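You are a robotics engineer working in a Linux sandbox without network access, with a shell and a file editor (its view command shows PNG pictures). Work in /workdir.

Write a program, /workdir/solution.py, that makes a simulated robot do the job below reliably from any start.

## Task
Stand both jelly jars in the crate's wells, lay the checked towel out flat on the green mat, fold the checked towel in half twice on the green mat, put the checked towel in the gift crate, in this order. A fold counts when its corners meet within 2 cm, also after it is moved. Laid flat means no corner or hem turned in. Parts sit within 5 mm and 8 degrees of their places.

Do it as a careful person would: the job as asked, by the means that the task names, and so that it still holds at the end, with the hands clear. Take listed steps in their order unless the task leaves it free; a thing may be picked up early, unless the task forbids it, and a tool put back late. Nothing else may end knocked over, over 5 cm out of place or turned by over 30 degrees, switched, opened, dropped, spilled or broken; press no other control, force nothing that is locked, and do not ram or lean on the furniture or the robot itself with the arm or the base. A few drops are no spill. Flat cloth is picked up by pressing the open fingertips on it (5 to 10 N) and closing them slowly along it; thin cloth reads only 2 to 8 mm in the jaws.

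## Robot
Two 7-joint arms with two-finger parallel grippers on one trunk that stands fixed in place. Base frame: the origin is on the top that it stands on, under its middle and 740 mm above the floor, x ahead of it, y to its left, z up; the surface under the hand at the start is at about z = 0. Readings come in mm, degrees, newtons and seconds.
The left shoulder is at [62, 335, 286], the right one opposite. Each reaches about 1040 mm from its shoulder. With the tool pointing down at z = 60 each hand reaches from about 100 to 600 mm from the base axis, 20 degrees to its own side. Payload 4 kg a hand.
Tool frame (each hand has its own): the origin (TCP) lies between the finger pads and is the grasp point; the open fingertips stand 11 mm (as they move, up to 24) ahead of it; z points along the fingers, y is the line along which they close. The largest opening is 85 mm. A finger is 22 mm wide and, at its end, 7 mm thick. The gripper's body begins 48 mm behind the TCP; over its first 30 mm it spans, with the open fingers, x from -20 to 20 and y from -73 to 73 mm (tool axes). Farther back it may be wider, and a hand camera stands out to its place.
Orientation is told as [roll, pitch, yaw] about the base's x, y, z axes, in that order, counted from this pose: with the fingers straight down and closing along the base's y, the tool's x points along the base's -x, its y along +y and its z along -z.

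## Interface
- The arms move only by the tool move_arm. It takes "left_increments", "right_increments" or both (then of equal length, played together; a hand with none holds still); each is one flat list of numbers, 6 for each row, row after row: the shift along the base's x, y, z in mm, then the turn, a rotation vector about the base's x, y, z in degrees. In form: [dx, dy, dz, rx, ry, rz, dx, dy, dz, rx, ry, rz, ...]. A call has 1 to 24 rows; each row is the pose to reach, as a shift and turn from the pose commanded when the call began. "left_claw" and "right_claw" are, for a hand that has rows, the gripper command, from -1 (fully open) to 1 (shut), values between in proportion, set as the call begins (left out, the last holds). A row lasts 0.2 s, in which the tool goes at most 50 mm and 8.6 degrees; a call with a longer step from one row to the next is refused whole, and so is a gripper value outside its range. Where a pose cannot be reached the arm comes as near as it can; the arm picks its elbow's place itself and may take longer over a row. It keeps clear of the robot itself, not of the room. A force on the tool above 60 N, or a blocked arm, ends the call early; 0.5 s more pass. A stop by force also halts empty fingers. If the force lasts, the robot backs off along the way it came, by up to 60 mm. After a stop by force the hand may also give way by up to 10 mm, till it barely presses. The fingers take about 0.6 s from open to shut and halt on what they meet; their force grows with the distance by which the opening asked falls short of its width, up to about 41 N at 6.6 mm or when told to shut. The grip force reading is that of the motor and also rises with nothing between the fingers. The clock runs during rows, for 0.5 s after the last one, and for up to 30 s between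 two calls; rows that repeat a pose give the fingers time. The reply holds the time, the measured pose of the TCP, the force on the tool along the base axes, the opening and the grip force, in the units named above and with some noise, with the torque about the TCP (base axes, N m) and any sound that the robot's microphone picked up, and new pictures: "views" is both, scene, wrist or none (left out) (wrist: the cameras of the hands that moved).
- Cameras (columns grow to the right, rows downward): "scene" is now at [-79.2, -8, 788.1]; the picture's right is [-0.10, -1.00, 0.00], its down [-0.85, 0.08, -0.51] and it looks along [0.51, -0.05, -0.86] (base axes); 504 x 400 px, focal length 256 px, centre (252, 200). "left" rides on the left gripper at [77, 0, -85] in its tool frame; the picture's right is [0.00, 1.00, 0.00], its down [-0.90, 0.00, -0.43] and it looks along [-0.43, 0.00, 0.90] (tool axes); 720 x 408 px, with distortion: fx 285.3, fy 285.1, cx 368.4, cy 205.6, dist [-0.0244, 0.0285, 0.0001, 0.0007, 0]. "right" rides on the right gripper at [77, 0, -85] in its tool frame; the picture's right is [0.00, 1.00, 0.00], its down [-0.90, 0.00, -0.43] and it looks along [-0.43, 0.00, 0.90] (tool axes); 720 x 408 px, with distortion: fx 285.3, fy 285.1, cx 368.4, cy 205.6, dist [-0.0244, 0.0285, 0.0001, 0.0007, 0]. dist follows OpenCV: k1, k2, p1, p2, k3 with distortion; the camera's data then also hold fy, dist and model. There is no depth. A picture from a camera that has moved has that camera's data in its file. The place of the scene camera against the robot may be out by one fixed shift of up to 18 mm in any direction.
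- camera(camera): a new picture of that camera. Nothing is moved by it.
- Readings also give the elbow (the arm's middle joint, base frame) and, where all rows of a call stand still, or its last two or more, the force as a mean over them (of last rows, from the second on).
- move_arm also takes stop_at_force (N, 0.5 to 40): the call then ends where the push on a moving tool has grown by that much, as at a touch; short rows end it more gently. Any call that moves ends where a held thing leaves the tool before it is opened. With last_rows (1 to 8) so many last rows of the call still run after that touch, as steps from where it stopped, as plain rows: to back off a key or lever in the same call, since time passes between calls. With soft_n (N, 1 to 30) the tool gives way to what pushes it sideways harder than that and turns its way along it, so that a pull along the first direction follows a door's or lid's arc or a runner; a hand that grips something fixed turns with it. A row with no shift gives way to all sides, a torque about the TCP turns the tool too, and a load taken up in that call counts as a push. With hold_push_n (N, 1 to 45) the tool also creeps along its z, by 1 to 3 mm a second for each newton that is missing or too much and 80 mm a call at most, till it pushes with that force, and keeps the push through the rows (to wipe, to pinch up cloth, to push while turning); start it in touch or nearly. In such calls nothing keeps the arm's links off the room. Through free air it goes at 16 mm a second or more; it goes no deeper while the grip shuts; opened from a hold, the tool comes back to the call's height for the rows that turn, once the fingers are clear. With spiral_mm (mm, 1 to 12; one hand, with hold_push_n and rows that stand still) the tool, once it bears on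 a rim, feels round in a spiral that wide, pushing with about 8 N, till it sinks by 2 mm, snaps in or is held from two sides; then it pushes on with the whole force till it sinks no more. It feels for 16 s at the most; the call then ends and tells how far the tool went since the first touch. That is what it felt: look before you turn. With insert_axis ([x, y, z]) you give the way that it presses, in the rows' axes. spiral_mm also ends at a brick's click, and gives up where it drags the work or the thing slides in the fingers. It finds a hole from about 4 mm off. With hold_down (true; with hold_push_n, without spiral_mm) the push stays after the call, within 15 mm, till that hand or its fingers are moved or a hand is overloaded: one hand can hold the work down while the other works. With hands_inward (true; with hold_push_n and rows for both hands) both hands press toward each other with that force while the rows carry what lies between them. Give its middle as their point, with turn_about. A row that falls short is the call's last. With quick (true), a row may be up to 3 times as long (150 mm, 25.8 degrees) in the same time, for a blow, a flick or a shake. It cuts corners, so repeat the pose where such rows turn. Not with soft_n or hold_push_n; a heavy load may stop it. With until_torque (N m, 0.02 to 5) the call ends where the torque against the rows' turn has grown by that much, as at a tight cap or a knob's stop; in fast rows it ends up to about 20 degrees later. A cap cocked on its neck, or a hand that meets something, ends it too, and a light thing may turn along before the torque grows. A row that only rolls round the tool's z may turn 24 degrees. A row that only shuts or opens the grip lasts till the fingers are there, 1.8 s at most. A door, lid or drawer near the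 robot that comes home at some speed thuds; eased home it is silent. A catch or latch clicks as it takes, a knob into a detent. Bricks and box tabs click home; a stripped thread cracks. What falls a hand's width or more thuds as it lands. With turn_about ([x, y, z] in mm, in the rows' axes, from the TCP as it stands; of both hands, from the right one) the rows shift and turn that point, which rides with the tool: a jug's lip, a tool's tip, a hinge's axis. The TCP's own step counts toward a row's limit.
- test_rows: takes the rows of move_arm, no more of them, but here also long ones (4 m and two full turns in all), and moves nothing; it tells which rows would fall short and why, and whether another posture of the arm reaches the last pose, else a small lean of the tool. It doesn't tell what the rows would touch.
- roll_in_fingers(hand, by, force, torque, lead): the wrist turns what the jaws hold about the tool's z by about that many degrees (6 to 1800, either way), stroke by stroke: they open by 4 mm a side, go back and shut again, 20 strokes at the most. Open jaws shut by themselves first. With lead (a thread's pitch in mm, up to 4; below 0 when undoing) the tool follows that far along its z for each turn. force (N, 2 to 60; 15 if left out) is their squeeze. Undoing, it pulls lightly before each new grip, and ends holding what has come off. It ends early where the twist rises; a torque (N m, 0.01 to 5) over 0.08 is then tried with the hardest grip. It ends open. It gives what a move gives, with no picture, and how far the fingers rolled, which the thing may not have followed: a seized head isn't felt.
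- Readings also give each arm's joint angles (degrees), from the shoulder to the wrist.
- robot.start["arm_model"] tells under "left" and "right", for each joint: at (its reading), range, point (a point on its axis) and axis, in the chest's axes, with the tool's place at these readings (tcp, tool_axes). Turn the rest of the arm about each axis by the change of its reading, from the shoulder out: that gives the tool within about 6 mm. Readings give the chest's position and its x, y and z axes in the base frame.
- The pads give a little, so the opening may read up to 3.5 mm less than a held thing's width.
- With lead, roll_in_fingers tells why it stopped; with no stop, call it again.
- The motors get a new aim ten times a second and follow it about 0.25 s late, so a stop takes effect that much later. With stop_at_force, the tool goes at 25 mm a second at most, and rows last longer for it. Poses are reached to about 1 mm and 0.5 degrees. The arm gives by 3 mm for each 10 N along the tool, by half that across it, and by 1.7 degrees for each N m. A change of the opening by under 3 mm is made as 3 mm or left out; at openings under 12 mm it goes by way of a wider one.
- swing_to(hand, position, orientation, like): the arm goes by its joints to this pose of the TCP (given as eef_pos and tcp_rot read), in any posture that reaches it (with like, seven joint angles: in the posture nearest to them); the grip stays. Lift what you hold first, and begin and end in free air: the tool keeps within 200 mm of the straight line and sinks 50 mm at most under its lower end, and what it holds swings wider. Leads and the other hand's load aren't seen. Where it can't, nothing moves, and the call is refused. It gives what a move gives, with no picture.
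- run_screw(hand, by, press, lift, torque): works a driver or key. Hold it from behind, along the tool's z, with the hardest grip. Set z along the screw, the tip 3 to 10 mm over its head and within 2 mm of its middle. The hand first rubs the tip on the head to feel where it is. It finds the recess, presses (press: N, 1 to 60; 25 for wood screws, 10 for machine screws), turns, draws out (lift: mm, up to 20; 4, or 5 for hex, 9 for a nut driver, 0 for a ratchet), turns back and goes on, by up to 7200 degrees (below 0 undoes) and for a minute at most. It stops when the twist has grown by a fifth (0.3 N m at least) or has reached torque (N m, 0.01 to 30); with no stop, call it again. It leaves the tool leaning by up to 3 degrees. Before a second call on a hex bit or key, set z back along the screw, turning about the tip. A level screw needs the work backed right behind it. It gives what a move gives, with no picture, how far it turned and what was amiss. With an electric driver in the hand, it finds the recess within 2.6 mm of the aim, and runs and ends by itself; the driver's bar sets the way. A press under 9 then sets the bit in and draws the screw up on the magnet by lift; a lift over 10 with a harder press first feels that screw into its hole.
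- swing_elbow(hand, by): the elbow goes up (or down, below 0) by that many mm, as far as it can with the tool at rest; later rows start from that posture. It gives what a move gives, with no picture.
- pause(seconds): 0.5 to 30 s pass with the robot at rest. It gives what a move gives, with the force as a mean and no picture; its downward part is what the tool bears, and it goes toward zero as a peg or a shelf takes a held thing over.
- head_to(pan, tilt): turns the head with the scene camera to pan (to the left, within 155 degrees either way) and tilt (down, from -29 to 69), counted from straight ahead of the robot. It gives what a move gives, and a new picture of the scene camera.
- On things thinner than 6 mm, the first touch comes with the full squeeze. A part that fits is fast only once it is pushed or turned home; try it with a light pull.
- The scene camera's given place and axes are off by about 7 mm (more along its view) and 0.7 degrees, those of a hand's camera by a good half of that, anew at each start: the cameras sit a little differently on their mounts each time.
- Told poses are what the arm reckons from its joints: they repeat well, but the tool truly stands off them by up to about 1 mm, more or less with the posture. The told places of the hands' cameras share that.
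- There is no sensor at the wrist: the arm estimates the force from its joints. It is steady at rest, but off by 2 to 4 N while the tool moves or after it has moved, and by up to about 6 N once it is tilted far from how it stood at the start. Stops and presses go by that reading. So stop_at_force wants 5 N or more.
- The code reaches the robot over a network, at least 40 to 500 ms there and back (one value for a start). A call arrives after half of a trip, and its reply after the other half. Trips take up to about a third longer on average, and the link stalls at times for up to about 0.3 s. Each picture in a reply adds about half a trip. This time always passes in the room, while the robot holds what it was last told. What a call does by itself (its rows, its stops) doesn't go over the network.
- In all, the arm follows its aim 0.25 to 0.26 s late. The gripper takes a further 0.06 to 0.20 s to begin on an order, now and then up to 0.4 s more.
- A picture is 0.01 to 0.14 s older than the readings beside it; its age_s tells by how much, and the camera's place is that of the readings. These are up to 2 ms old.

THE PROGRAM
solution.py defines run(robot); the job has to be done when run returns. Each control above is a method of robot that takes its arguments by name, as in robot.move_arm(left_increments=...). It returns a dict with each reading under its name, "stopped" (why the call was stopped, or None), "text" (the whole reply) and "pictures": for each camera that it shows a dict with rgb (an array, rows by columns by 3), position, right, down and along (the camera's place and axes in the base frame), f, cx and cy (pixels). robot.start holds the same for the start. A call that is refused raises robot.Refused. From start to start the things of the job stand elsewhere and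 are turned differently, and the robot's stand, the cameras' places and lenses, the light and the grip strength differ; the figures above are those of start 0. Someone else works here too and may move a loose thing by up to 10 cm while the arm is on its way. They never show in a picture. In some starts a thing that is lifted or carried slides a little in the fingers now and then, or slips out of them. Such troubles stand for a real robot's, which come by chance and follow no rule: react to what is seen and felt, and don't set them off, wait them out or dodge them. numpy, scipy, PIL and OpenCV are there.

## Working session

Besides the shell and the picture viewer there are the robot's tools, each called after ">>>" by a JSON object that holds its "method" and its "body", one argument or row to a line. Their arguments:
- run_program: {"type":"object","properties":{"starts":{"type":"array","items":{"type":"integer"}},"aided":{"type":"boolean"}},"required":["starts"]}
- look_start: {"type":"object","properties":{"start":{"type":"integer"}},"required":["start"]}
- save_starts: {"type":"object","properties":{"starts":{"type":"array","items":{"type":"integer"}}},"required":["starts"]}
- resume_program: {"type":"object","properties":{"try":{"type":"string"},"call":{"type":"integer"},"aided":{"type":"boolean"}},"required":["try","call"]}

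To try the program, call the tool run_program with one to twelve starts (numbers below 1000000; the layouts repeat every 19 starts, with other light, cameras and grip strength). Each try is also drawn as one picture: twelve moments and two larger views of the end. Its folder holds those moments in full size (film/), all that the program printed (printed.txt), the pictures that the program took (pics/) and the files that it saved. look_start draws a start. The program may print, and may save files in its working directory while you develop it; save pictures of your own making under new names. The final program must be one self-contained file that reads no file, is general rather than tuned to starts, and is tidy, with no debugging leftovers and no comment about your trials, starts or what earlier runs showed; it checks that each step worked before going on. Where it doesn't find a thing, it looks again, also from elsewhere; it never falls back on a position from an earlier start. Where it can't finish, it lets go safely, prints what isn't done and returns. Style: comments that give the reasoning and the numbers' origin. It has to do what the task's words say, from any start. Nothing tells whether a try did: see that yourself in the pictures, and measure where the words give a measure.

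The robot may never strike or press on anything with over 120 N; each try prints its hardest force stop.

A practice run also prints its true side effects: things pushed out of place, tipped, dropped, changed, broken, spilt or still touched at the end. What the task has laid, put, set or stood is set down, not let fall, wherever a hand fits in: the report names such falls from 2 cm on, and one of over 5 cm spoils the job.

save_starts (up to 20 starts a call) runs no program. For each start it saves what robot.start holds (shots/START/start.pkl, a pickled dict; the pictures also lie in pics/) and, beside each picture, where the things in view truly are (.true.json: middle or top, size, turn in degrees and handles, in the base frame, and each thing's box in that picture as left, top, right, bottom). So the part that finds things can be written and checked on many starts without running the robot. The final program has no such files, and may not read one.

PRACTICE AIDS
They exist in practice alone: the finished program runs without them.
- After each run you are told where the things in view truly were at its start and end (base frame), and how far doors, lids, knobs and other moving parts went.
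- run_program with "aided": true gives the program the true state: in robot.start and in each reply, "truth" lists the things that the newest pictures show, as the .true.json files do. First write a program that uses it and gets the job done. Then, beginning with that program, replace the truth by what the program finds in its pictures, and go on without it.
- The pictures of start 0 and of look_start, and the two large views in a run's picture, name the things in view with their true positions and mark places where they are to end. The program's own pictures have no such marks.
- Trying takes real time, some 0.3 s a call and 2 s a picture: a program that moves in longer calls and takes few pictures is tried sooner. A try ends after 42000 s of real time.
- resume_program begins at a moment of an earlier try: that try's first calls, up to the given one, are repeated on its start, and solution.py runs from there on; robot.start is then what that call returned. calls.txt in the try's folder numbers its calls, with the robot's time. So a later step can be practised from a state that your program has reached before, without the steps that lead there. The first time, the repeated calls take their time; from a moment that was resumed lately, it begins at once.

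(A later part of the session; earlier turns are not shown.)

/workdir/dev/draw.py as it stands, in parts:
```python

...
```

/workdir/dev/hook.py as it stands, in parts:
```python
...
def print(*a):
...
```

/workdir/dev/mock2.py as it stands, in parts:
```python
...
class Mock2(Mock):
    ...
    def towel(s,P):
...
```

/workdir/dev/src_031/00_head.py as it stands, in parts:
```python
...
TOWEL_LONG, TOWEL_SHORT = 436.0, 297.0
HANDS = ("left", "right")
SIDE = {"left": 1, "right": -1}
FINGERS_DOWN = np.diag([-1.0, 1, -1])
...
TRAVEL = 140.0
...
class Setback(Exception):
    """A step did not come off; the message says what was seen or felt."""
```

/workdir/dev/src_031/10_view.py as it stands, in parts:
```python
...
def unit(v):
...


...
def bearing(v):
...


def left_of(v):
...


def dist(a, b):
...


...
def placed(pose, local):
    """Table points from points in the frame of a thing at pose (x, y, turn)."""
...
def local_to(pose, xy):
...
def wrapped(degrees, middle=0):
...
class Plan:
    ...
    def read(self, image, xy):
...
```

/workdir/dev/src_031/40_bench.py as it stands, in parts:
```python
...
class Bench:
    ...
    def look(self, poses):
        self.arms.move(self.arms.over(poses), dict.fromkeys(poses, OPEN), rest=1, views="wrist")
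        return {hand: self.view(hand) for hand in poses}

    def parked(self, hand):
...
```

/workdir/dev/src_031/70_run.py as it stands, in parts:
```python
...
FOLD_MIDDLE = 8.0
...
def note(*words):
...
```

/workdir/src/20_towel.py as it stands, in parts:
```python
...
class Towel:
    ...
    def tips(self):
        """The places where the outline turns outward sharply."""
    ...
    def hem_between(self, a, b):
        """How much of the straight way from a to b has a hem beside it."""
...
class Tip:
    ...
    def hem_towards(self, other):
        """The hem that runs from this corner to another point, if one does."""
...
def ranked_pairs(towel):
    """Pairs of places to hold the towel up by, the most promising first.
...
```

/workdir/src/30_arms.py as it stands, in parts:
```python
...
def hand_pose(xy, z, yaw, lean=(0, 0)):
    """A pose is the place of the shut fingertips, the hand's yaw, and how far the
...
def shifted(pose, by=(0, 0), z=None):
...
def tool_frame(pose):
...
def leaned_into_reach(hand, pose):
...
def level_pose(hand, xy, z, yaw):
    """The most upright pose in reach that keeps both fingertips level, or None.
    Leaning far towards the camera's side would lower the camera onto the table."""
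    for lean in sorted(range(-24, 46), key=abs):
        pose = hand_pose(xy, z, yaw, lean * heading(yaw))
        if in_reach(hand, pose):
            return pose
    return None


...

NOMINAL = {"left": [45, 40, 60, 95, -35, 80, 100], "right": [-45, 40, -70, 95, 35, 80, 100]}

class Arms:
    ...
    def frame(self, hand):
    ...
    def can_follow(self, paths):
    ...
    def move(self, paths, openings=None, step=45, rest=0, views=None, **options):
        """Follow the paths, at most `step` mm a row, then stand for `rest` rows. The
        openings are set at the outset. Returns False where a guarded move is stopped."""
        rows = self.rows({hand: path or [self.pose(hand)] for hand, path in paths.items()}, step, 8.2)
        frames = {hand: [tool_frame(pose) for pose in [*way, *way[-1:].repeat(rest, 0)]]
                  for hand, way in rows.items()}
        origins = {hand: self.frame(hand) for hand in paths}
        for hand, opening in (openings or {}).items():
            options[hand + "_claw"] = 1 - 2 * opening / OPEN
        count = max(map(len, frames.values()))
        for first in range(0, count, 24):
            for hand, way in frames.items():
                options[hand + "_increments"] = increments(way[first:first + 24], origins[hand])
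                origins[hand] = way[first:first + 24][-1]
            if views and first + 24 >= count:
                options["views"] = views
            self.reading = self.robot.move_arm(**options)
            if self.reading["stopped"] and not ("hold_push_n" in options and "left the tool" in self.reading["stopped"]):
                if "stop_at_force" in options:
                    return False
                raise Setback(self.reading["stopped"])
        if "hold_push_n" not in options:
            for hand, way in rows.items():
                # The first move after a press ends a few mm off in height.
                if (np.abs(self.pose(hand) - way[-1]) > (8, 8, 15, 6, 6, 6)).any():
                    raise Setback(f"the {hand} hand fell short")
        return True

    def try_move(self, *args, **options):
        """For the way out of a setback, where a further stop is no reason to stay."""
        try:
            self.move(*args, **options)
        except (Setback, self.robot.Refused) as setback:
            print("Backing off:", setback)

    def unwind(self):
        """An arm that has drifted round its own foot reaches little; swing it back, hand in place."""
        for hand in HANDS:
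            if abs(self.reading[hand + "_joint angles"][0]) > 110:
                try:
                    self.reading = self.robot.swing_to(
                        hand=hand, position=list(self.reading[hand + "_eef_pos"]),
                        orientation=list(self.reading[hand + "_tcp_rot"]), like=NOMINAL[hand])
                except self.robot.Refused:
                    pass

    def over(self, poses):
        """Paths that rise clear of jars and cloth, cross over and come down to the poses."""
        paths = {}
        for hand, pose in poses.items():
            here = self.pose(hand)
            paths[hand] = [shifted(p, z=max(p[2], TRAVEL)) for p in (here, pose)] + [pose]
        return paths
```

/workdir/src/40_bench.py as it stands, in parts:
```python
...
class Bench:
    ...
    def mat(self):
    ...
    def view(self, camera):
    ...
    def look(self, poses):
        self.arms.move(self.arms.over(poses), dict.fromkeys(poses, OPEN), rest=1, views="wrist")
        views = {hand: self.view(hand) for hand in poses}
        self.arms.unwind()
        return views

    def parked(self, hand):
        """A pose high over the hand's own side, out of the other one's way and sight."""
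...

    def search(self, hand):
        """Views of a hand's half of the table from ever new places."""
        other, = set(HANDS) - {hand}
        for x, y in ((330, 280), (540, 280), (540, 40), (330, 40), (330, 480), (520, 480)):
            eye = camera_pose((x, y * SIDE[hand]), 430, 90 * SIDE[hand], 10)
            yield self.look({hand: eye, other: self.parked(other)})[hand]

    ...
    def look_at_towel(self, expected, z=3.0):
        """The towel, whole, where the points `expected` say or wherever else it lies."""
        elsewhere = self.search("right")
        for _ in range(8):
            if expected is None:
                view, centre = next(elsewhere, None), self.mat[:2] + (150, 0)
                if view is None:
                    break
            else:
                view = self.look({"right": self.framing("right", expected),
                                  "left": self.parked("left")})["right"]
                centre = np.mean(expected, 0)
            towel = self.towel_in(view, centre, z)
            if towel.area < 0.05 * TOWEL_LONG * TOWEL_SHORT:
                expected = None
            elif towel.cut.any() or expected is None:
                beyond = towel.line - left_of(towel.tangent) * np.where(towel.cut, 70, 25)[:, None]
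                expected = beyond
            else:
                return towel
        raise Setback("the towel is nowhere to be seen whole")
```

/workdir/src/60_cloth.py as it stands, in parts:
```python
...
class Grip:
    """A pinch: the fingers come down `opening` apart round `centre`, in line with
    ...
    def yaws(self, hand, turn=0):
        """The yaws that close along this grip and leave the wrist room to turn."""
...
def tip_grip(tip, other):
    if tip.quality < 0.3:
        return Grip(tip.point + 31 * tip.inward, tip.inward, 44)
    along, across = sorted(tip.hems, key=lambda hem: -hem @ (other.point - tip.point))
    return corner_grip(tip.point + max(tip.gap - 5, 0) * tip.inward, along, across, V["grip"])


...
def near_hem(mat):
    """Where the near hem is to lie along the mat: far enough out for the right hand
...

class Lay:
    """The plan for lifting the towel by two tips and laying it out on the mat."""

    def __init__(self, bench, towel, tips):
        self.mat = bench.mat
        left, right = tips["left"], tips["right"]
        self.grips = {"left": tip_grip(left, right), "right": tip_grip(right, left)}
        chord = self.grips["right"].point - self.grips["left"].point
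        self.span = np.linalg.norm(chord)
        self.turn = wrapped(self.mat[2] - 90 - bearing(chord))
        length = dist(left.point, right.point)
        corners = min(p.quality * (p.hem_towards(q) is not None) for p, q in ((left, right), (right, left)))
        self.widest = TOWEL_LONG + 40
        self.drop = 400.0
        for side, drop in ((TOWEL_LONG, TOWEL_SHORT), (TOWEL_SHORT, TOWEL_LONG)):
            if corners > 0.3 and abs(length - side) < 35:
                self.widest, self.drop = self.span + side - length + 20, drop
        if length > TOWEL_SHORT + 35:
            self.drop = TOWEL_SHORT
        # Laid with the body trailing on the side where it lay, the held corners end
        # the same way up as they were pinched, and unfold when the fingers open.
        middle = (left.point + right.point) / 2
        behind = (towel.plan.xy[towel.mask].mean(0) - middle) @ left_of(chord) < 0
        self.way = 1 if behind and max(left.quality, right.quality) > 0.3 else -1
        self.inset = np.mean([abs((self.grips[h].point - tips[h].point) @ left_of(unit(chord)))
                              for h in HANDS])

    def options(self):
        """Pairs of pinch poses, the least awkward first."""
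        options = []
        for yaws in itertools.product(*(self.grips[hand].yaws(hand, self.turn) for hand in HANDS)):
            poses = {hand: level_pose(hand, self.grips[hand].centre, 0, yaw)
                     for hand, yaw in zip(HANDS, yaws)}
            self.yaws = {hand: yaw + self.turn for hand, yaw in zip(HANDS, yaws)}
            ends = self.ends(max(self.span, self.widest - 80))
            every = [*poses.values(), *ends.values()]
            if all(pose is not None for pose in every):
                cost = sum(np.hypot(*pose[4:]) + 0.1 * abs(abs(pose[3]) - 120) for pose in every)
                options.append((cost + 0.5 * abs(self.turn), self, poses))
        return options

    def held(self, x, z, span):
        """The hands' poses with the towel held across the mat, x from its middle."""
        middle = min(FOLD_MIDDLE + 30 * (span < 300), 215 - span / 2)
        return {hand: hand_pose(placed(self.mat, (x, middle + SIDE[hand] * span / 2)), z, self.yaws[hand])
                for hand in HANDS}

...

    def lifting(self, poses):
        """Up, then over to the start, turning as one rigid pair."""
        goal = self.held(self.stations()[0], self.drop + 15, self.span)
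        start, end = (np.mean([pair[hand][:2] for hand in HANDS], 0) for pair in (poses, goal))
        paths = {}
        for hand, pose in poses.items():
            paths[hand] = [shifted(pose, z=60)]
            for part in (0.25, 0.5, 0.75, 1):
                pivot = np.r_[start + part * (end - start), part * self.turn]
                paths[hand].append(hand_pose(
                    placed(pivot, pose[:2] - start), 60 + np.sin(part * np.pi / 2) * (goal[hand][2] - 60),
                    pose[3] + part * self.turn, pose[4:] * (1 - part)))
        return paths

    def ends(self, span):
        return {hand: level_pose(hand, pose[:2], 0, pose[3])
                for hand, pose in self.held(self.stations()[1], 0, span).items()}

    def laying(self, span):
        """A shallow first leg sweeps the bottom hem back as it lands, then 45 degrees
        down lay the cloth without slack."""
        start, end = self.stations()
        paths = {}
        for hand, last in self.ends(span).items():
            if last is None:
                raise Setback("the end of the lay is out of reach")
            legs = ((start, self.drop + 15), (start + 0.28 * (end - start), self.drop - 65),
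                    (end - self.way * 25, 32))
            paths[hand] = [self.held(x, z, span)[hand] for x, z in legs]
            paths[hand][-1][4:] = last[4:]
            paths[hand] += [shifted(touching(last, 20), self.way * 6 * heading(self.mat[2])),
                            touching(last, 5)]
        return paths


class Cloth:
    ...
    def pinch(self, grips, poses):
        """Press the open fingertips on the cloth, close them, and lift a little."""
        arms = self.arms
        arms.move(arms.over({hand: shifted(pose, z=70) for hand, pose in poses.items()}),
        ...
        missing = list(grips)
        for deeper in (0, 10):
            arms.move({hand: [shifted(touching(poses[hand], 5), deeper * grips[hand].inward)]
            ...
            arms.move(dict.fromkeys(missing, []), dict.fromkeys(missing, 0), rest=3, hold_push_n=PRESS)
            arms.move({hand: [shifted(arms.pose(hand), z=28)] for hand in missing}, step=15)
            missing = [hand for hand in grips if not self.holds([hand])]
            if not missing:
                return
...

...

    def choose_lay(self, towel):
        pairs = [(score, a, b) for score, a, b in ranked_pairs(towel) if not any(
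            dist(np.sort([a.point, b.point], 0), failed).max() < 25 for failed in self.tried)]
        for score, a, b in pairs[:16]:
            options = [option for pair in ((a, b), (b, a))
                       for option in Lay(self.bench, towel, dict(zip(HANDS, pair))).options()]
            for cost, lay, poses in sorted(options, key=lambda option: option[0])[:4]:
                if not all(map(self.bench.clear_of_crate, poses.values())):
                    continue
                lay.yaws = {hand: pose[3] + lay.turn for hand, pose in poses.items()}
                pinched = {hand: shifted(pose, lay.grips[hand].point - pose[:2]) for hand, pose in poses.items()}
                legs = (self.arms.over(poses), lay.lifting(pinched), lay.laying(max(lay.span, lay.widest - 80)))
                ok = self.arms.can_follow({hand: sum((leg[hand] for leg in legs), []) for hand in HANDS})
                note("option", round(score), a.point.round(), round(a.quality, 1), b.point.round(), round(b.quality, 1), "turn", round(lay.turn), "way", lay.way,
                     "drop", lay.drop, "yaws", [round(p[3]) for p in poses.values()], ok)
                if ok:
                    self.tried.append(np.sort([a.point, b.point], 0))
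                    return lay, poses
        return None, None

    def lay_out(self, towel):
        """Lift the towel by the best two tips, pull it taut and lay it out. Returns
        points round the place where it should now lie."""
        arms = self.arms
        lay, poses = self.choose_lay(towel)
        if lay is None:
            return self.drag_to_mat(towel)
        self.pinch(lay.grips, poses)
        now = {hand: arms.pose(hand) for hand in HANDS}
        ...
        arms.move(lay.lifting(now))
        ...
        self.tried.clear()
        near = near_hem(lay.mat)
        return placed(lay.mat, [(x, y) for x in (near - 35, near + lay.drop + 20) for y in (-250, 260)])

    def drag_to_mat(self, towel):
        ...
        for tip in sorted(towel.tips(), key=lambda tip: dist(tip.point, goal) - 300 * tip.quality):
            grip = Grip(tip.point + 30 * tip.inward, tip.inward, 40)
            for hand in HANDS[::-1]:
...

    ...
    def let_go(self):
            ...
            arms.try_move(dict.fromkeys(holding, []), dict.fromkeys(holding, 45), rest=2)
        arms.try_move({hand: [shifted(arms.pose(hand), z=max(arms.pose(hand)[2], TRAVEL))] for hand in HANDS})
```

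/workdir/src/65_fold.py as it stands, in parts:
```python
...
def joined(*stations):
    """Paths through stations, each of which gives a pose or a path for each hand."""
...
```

```bash
cd /workdir; grep -h "look_at_towel.look" runs/035_*/log.txt | python3 -c "
import sys,re,numpy as np,collections
L=[];R=[]
for l in sys.stdin:
    q=re.findall(r'([lr]):\[([^\]]*)\].*?q\[([^\]]*)\]',l)
    for h,p,j in q: (L if h=='l' else R).append([*map(float,p.split()[:4]),*map(int,j.split())])
for n,A in (('L',L),('R',R)):
    A=np.array(A); print(n,len(A)); print(np.percentile(A,[0,3,10,25,50,75,90,97,100],axis=0).round().astype(int))
"; grep -h -A1 "TOWEL.*area 0.9[4-9]" runs/035_*/log.txt | sed 's/ \+/ /g' | cut -c1-200; grep -h "unwind\|swing" runs/035_*/log.txt | wc -l; sed -n '/^4[0-9] /p' runs/035_start14/log.txt | sed 's/ \+/ /g; s/{[^}]*}//; s/\[ /[/g' | cut -c1-230
```

```text
L 129
[[418  98 258  90 -25  11 -83 -24  18]
 [419  99 259  90 -12  11 -63 -17  32]
 [420  99 259  90  -4  11 -41 -12  50]
 [420 149 260  90   5  13 -20  -7  62]
 [420 150 260  90  32  14   8  -2  67]
 [420 199 260  90  51  18  27   5  73]
 [420 200 260  90  60  21  40  13  76]
 [421 201 261  90  68  29  52  25  81]
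 [422 201 261  91  76  41  72  41  90]]
R 129
[[ 215 -625  208 -180 -150  -50 -156  -58  -79]
 [ 251 -426  208 -180 -108  -29 -135  -30  -51]
 [ 256 -374  209 -180  -81  -17  -93  -21  -18]
 [ 358 -315  240 -180  -57   -7  -67   -9    2]
 [ 392 -265  314  -90  -25   18  -49    6  108]
 [ 420 -216  354    0   -9   40  -22   20  140]
 [ 451 -212  463    0    5   44    1   26  148]
 [ 452 -195  464    0   56   48   23   31  170]
 [ 539 -156  544    0  161   62  109   39  175]]
TOWEL 153 area 0.97 open 0.97 top 20.0 own [[435, 10, 9], [155, 3, 3], [164, -402, 3], [442, -415, 3]] d03 425 d12 405 d01 280 d23 278 dmax 507
NOTE quad [[153.0, -425.0], [446.0, -419.0], [435.0, 12.0], [143.0, 14.0]] sides [292.4 430.7 292. 439.7] lacking [15.9 6.9 1.7 17.8] area 0.967
--
TOWEL 171 area 0.96 open 0.97 top 19.0 own [[448, -4, 3], [193, -3, 3], [166, -418, 5], [451, -429, 3]] d03 425 d12 416 d01 255 d23 285 dmax 501
NOTE quad [[160.0, -432.0], [464.0, -437.0], [455.0, -5.0], [172.0, 7.0]] sides [303.3 431.9 282.8 438.4] lacking [12.5 15.9 6.7 22.6] area 0.965
--
TOWEL 93 area 0.97 open 0.99 top 20.0 own [[170, -426, 20], [451, -417, 11], [454, 9, 3], [172, -11, 14]] d03 415 d12 426 d01 281 d23 283 dmax 520
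NOTE quad [[169.0, -428.0], [461.0, -425.0], [454.0, 11.0], [159.0, 2.0]] sides [291.9 436.3 295.4 429.7] lacking [ 5.5 11.7 4.9 14.6] area 0.972
--
TOWEL 107 area 0.96 open 0.98 top 20.0 own [[170, -426, 20], [448, -417, 7], [446, 3, 3], [172, -11, 14]] d03 415 d12 420 d01 278 d23 275 dmax 510
NOTE quad [[171.0, -429.0], [462.0, -425.0], [455.0, 4.0], [161.0, 2.0]] sides [291.3 429.6 294.4 430.9] lacking [ 1.6 13.1 11. 16.2] area 0.958
--
TOWEL 125 area 0.96 open 0.97 top 20.0 own [[167, -405, 6], [448, -417, 7], [447, 3, 3], [169, -9, 11]] d03 396 d12 420 d01 281 d23 278 dmax 495
NOTE quad [[171.0, -427.0], [459.0, -425.0], [456.0, 8.0], [160.0, 4.0]] sides [288.3 433.2 295.9 431. ] lacking [19.5 11.3 13.4 13.8] area 0.955
9
40 spread.lay_out t 113.0  STOP stopped in row 7 (right hand): the force on the tool changed l:[494.5 -135. 415. 134.2 -13.2 15.6] F[0.3, -2.9, -0.1] w2.0 q[72 41 78 -55 21] r:[493.1 -330.3 415.4 -67.4 -0.1 -0.6] F[1.1, 2.4, 0.3] 
41 spread.lay_out t 119.9 l:[165.7 -135.9 12.2 134.6 -0.2 -0.1] F[-3.2, -2.1, 9.7] w2.0 q[87 43 16 -17 -16] r:[162.8 -325.7 14.2 -68.2 16.2 -39.6] F[2.0, 5.2, 2.4] w3.5 q[-72 54 -34 16 135]
42 lay_out.smooth_out t 121.7  l:[166.5 -135.6 12.9 134.6 -0.1 -0.1] F[-1.0, -3.1, 5.3] w2.0 q[87 43 16 -17 -16] r:[162.2 -324.5 12. -68.1 16.1 -39.3] F[4.9, 1.0, 6.3] w3.5 q[-72 54 -34 16 135]
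43 lay_out.smooth_out t 123.6  l:[182.8 -118.6 8.2 134.5 -0.2 -0.5] F[-0.1, -1.4, 1.1] w50.5 q[85 43 16 -17 -13] r:[143.1 -332.8 10.1 -67.9 17.1 -40.6] F[4.2, -1.0, 2.9] w50.8 q[-75 55 -32 19 137]
44 lay_out.smooth_out t 124.9 l:[183.2 -119.2 35.1 134.5 -0.3 -0.3] F[0.4, -0.2, -0.1] w50.5 q[86 40 17 -16 -14] r:[143.1 -332.8 10.1 -67.9 17.1 -40.6] F[4.2, -0.9, 3.0] w50.8 q[-75 55 -32 19 137]
45 let_go.try_move t 126.5 l:[183.2 -118.7 69.5 134.5 -0.3 -0.4] F[0.4, -0.3, -0.6] w50.5 q[86 36 18 -14 -16] r:[143.1 -332.8 10.1 -67.9 17.1 -40.6] F[4.2, -0.9, 3.0] w50.8 q[-75 55 -32 19 137]
46 test right hand would fall short: row 1, 2, 3 (row 1: the arm would meet the robot's body; short by 65.0 mm and 0.0 degrees; another posture of the arm reaches the last pose)
47 test right hand would fall short: row 1, 2, 3 (row 1: the arm would meet the robot's body; short by 65.0 mm and 0.0 degrees; another posture of the arm reaches the last pose)
48 test right hand would fall short: row 1, 2, 3 (row 1: the arm would meet the robot's body; short by 65.0 mm and 0.0 degrees; another posture of the arm reaches the last pose)
49 test right hand would fall short: row 1, 2, 3 (row 1: the arm would meet the robot's body; short by 65.0 mm and 0.0 degrees; another posture of the arm reaches the last pose)
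```

```bash
cd /workdir; python3 - <<'EOF'
s=open('src/30_arms.py').read()
s=s.replace('''NOMINAL = {"left": [45, 40, 60, 95, -35, 80, 100], "right": [-45, 40, -70, 95, 35, 80, 100]}''',
'''ELBOW_OUT = {"left": [-10, 25, -45, 90, 18, 75, 55], "right": [-45, 25, -50, 90, 22, 75, 55]}''')
i=s.index("    def unwind(self"); j=s.index("    def over(self")
s=s[:i]+'''    def swing(self, hand, pose):
        """Go to a pose with the elbow up and outward. Rows let it drift, in the end
        into the other arm's way or round behind the shoulder."""
        tcp, axes = tool_frame(pose)
        turn = Rotation.from_matrix(axes @ FINGERS_DOWN).as_euler("xyz", degrees=True)
        drift = np.subtract(self.reading[hand + "_joint angles"], ELBOW_OUT[hand])[:3]
        if dist(tcp, self.frame(hand)[0]) > 10 or np.abs(drift).max() > 30:
            try:
                self.reading = self.robot.swing_to(hand=hand, position=tcp.tolist(),
                                                   orientation=turn.tolist(), like=ELBOW_OUT[hand])
            except self.robot.Refused:
                self.try_move(self.over({hand: pose}))

'''+s[j:]
s=s.replace('''            here = self.pose(hand)
            paths[hand] = [shifted(p, z=max(p[2], TRAVEL)) for p in (here, pose)] + [pose]
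''','''            start, end = (shifted(p, z=max(p[2], TRAVEL)) for p in (self.pose(hand), pose))
            # The turn is over before the hands come close to each other.
            paths[hand] = [start, np.r_[0.3 * start[:3] + 0.7 * end[:3], end[3:]], end, pose]
''')
s=s.replace("range(-24, 46)","range(-24 - int(z / 2.5), 46)")
s=s.replace('''            if self.reading["stopped"] and not ("hold_push_n" in options and "left the tool" in self.reading["stopped"]):
''','''            if self.reading["stopped"] and not ("hold_push_n" in options and "left the tool" in self.reading["stopped"]):
''')
open('src/30_arms.py','w').write(s)

s=open('src/40_bench.py').read()
s=s.replace('''        views = {hand: self.view(hand) for hand in poses}
        self.arms.unwind()
        return views
''','''        return {hand: self.view(hand) for hand in poses}
''')
s=s.replace('''    def search(self, hand):''','''    def park(self):
        for hand in HANDS:
            self.arms.swing(hand, self.parked(hand))

    def search(self, hand):''')
s=s.replace('''            else:
                return towel
        raise Setback("the towel is nowhere''','''            else:
                self.park()
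                return towel
        raise Setback("the towel is nowhere''')
open('src/40_bench.py','w').write(s)

s=open('src/60_cloth.py').read()
i=s.index("class Lay:"); j=s.index("    def options(self)")
s=s[:i]+'''class Lay:
    """The plan for lifting the towel by two tips and laying it out.

    Only the last lay puts it in its place on the mat. The others leave it
    further out, where both hands can get at any part of it."""

    def __init__(self, bench, towel, tips):
        self.mat = bench.mat
        left, right = tips["left"], tips["right"]
        self.grips = {"left": tip_grip(left, right), "right": tip_grip(right, left)}
        chord = self.grips["right"].point - self.grips["left"].point
        self.span = np.linalg.norm(chord)
        self.turn = wrapped(self.mat[2] - 90 - bearing(chord))
        self.inset = np.mean([abs((self.grips[h].point - tips[h].point) @ left_of(unit(chord)))
                              for h in HANDS])
        length = dist(left.point, right.point)
        corners = [p.quality > 0.3 and p.hem_towards(q) is not None for p, q in ((left, right), (right, left))]
        self.drop = TOWEL_SHORT if length > TOWEL_SHORT + 35 else TOWEL_LONG
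        side = TOWEL_LONG + TOWEL_SHORT - self.drop
        whole = all(corners) and abs(length - side) < 35
        self.widest = self.span + side - length + 20 if whole else TOWEL_LONG + 40
        self.leftmost = 215 if corners[0] or self.drop == TOWEL_SHORT else 165
        # Laid with the body trailing on the side where it lay, the held hem ends
        # the same way up as it was pinched, and unfolds when the fingers open.
        middle = (left.point + right.point) / 2
        ahead = (towel.plan.xy[towel.mask].mean(0) - middle) @ left_of(chord) > 0
        hemmed = any(corners) or towel.hem_between(left.point, right.point) > 0.4 * length
        self.way = -1 if ahead and hemmed else 1
        self.last = whole and self.drop == TOWEL_SHORT and self.way < 0

'''+s[j:]
i=s.index("    def held(self, x"); j=s.index("    def lifting(self")
s=s[:i]+'''    def held(self, x, z, span, middle=None):
        """The hands' poses with the towel held across the mat, x from its middle."""
        if middle is None:
            middle = FOLD_MIDDLE if self.last else self.leftmost - span / 2
        return {hand: hand_pose(placed(self.mat, (x, middle + SIDE[hand] * span / 2)), z, self.yaws[hand])
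                for hand in HANDS}

    def near(self):
        """Where along the mat the near edge is to come to lie."""
        return near_hem(self.mat) if self.last else (300 if self.drop == TOWEL_SHORT else 255) - self.mat[0]

    def stations(self):
        """Where along the mat the hands set out and where they end. They go further
        than the towel is long, so that its lower end is dragged straight."""
        if self.way < 0:
            return min(self.near() + self.drop + 100, 690 - self.mat[0]), self.near() + self.inset
        return 175 - self.mat[0], self.near() + self.drop - self.inset

'''+s[j:]
s=s.replace("goal = self.held(self.stations()[0], self.drop + 15, self.span)","goal = self.held(self.stations()[0], self.hanging(), self.span, FOLD_MIDDLE)")
s=s.replace('''    def lifting(self, poses):''','''    def hanging(self):
        return self.drop - self.inset + 35

    def lifting(self, poses):''')
s=s.replace('''        return {hand: level_pose(hand, pose[:2], 0, pose[3])
                for hand, pose in self.held(self.stations()[1], 0, span).items()}
''','''        return {hand: level_pose(hand, pose[:2], 0, pose[3])
                for hand, pose in self.held(self.stations()[1], 0, span).items()}
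''')
s=s.replace('''            if last is None:
                raise Setback("the end of the lay is out of reach")
            legs = ((start, self.drop + 15), (start + 0.28 * (end - start), self.drop - 65),
''','''            if last is None:
                last = leaned_into_reach(hand, self.held(end, 0, span)[hand])
            legs = ((start, self.hanging()), (start + 0.3 * (end - start), self.hanging() - 75),
''')
s=s.replace("ends = self.ends(max(self.span, self.widest - 80))","ends = self.ends(self.span + 20)")
s=s.replace("lay.laying(max(lay.span, lay.widest - 80)))","lay.laying(lay.span + 20))")
s=s.replace('''            arms.move({hand: [shifted(arms.pose(hand), z=28)] for hand in missing}, step=15)
''','''            for _ in missing:
                # The call ends early if the cloth slips from one of the hands.
                if arms.try_move({hand: [shifted(arms.pose(hand), z=28)] for hand in missing}, step=15):
                    break
''')
s=s.replace("for deeper in (0, 10):","for deeper in (0, 7):")
s=s.replace('''        near = near_hem(lay.mat)
        return placed(lay.mat, [(x, y) for x in (near - 35, near + lay.drop + 20) for y in (-250, 260)])
''','''        sides = (-250, 260) if span > 300 else (-100 - span / 2, 260)
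        return placed(lay.mat, [(lay.near() + x, y) for x in (-35, lay.drop + 20) for y in sides])
''')
i=s.index("    def choose_lay(self"); j=s.index("    def lay_out(self")
s=s[:i]+'''    def choose_lay(self, towel):
        """The most promising lay that the arms can follow, and the poses for its pinches."""
        options = []
        pairs = [(score, a, b) for score, a, b in ranked_pairs(towel) if not any(
            dist(np.sort([a.point, b.point], 0), failed).max() < 25 for failed in self.tried)]
        for score, a, b in pairs[:12]:
            for pair in ((a, b), (b, a)):
                lay = Lay(self.bench, towel, dict(zip(HANDS, pair)))
                # A last lay is not repeated on the spot: the corners that it held need trailing.
                if lay.last:
                    on_the_spot = local_to(lay.mat, a.point)[0] < lay.near() + 60
                    score_here = score + (-150 if on_the_spot else 200)
                else:
                    score_here = score
                options += [(cost - score_here, lay, poses, pair) for cost, poses in lay.options()
                            if all(map(self.bench.clear_of_crate, poses.values()))]
        for cost, lay, poses, (a, b) in sorted(options, key=lambda option: option[0])[:30]:
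            lay.yaws = {hand: pose[3] + lay.turn for hand, pose in poses.items()}
            pinched = {hand: shifted(pose, lay.grips[hand].point - pose[:2]) for hand, pose in poses.items()}
            ok = self.arms.can_follow(joined(self.arms.over(poses), lay.lifting(pinched), lay.laying(lay.span + 20)))
            note("option", round(-cost), a.point.round(), round(a.quality, 1), b.point.round(), round(b.quality, 1), "turn", round(lay.turn), "way", str(lay.way) + "L" * lay.last,
                 "drop", lay.drop, "yaws", [round(p[3]) for p in poses.values()], ok)
            if ok:
                self.tried.append(np.sort([a.point, b.point], 0))
                return lay, poses
        return None, None

'''+s[j:]
s=s.replace("options.append((cost + 0.5 * abs(self.turn), self, poses))","options.append((cost + 0.5 * abs(self.turn), poses))")
s=s.replace("return Grip(tip.point + 31 * tip.inward, tip.inward, 44)","return Grip(tip.point + 34 * tip.inward, tip.inward, 48)")
s=s.replace("grip = Grip(tip.point + 30 * tip.inward, tip.inward, 40)","grip = Grip(tip.point + 34 * tip.inward, tip.inward, 48)")
s=s.replace('''max(arms.pose(hand)[2], TRAVEL))] for hand in HANDS})
''','''max(arms.pose(hand)[2], TRAVEL))] for hand in HANDS})
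        self.bench.park()
''')
open('src/60_cloth.py','w').write(s)

s=open('src/30_arms.py').read()
s=s.replace('''            self.move(*args, **options)
        except (Setback, self.robot.Refused) as setback:
            print("Backing off:", setback)
''','''            return self.move(*args, **options)
        except (Setback, self.robot.Refused):
            return False
''')
open('src/30_arms.py','w').write(s)
EOF
sed -n '/^class Mock:/,$p' dev/mock.py | head -70; sed -n '40,80p' dev/mock2.py
```

```text
class Mock:
    Refused=Refused
    def __init__(s,k,truth=True):
        s.start=pickle.load(open(f'/workdir/shots/{k}/start.pkl','rb'))
        if truth: s.start['truth']=json.load(open(f'/workdir/shots/{k}/pics/000_scene.true.json'))['things']
        s.st=dict(s.start); s.q={h:np.array(s.start[h+'_joint angles']) for h in('left','right')}; s.n=0; s.hook=None
    def move_arm(s,**k):
        st=dict(s.st); st['pictures']={}; s.n+=1; m=3 if k.get('quick') else 1
        for h in('left','right'):
            if h+'_increments' not in k: continue
            rows=np.array(k[h+'_increments']).reshape(-1,6); assert 1<=len(rows)<=24
            p0=np.array(st[h+'_eef_pos']); Ra=Rot.from_euler('xyz',st[h+'_tcp_rot'],degrees=True); last=np.zeros(6); worst=0
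            for r in rows:
                assert np.linalg.norm(r[:3]-last[:3])<=50*m,(s.n,r,last)
                assert np.degrees((Rot.from_rotvec(r[3:],degrees=True)*Rot.from_rotvec(last[3:],degrees=True).inv()).magnitude())<=8.6*m,(s.n,r,last)
                last=r; R=Rot.from_rotvec(r[3:],degrees=True)*Ra
                pass
            if worst>3: print('   IK call',s.n,h,'err',round(worst),s.q[h].round(),(p0+r[:3]).round())
            st[h+'_eef_pos']=(p0+r[:3]).tolist(); st[h+'_tcp_rot']=R.as_euler('xyz',degrees=True).tolist()
            if h+'_claw' in k: st[h+'_grip_width']=max(2,(1-k[h+'_claw'])*42.5)
        st['time']=round(st['time']+0.2*len(rows)+0.7,1)
        if s.hook: s.hook(s,st,k)
        s.st=st; return st
def load():
    os.chdir(tempfile.mkdtemp()); sp=importlib.util.spec_from_file_location('sol','/workdir/solution.py'); m=importlib.util.module_from_spec(sp); sp.loader.exec_module(m); return m
                near=[j for j in s.J if np.linalg.norm(j[:2]-P[:2])<10]
                if near: s.held=near[0]; st[h+'_grip_width']=55.7
                else: s.cloth=True
            elif h+'_claw' in k:
                if s.held is not None: s.held[2]=87; s.held=None
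                if s.cloth: s.cloth=False; s.stage+=1
            if h=='left' and s.held is not None: s.held[:]=P+[0,0,18]
        if k.get('views') in('wrist','both'): st['pictures']={h:s.render(st,h) for h in('left','right') if h+'_increments' in k}
    def camera(s,camera):
        st=dict(s.st); st['pictures']={camera:s.render(st,camera)}; return st
    def test_rows(s,**k):
        for h in('left','right'):
            if h+'_increments' not in k: continue
            rows=np.array(k[h+'_increments']).reshape(-1,6); assert len(rows)<=24
        return {'text':'every row is in reach'}
if __name__=='__main__':
    for k in map(int,sys.argv[1:]):
        m=load(); F=(297,436)
        r=Mock2(k,[((110,20),85,F),((30,0),16,F),((60,10),-3,F),((24,10),2,F),((98,10),1,(148,436)),((98,118),1,(148,218)),((-16,405),90,(148,218))])
        r.script[2]=((60,10),-3,F); del r.script[2]
        m.run(r); print(os.getcwd())
```

```bash
cd /workdir; ls; ls dev src; wc -l src/*; cat dev/build.sh; cat dev/b1.py
```

```text
__pycache__
dev
pics
runs
shots
solution.py
src
start0
view
dev:
b1.py
build.sh
cl.py
draw.py
e1.py
e2.py
e3.py
e4.py
hook.py
kin.py
lays.py
lg.py
m4.py
mock.py
mock2.py
mont.py
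old_towel.py
ov.py
ov2.py
s5.py
s6.py
s7.py
s8.py
s9.py
s_tmp.py
seq.py
src_031
src_old
tcal.py
tcal2.py
tedge.py
tlid.py
tm.py
trank.py
tseat.py
tseg.py
tstripe.py
ttow.py
vl.py
x10.py
x11.py
x12.py
x13.py
x8.py
x9.py
xlib.py
y1.py
y1b.py
y2.py
y3.py
ylib.py
z1.py

src:
00_head.py
10_view.py
15_kinds.py
20_towel.py
30_arms.py
40_bench.py
50_jars.py
60_cloth.py
65_fold.py
70_run.py
   51 src/00_head.py
  248 src/10_view.py
    2 src/15_kinds.py
  225 src/20_towel.py
  182 src/30_arms.py
  125 src/40_bench.py
  132 src/50_jars.py
  300 src/60_cloth.py
  155 src/65_fold.py
   27 src/70_run.py
 1447 total
#!/bin/bash
# build.sh [setup file]: with a setup file, a development build
cd /workdir
if [ -n "$1" ]; then cat src/*.py dev/draw.py dev/hook.py $1 > solution.py; else cat src/*.py > solution.py; fi
python3 -m py_compile solution.py && wc -l solution.py
def setup(k):
    global DEV_VIEWS, DEV_SCENE
    DEV_VIEWS, DEV_SCENE = "wrist", "scene"
    V["lays"] = 10
    if k in (0, 2, 4, 7, 10, 14): V["page"][-1] = (11, 192, 18); V["page"][-2] = (31, 187, 34)
    _S["sum"].append(f"k{k} page {V['page'][-1][0]}")
_stow = Folder.stow
def stow(self, towel):
    _stow(self, towel); c = np.array(_S["truth"]["checked towel"]["own_corners"], float); _S["sum"].append(f"END {dist(c[:, None], c).max():.0f}")
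Folder.stow = stow
```

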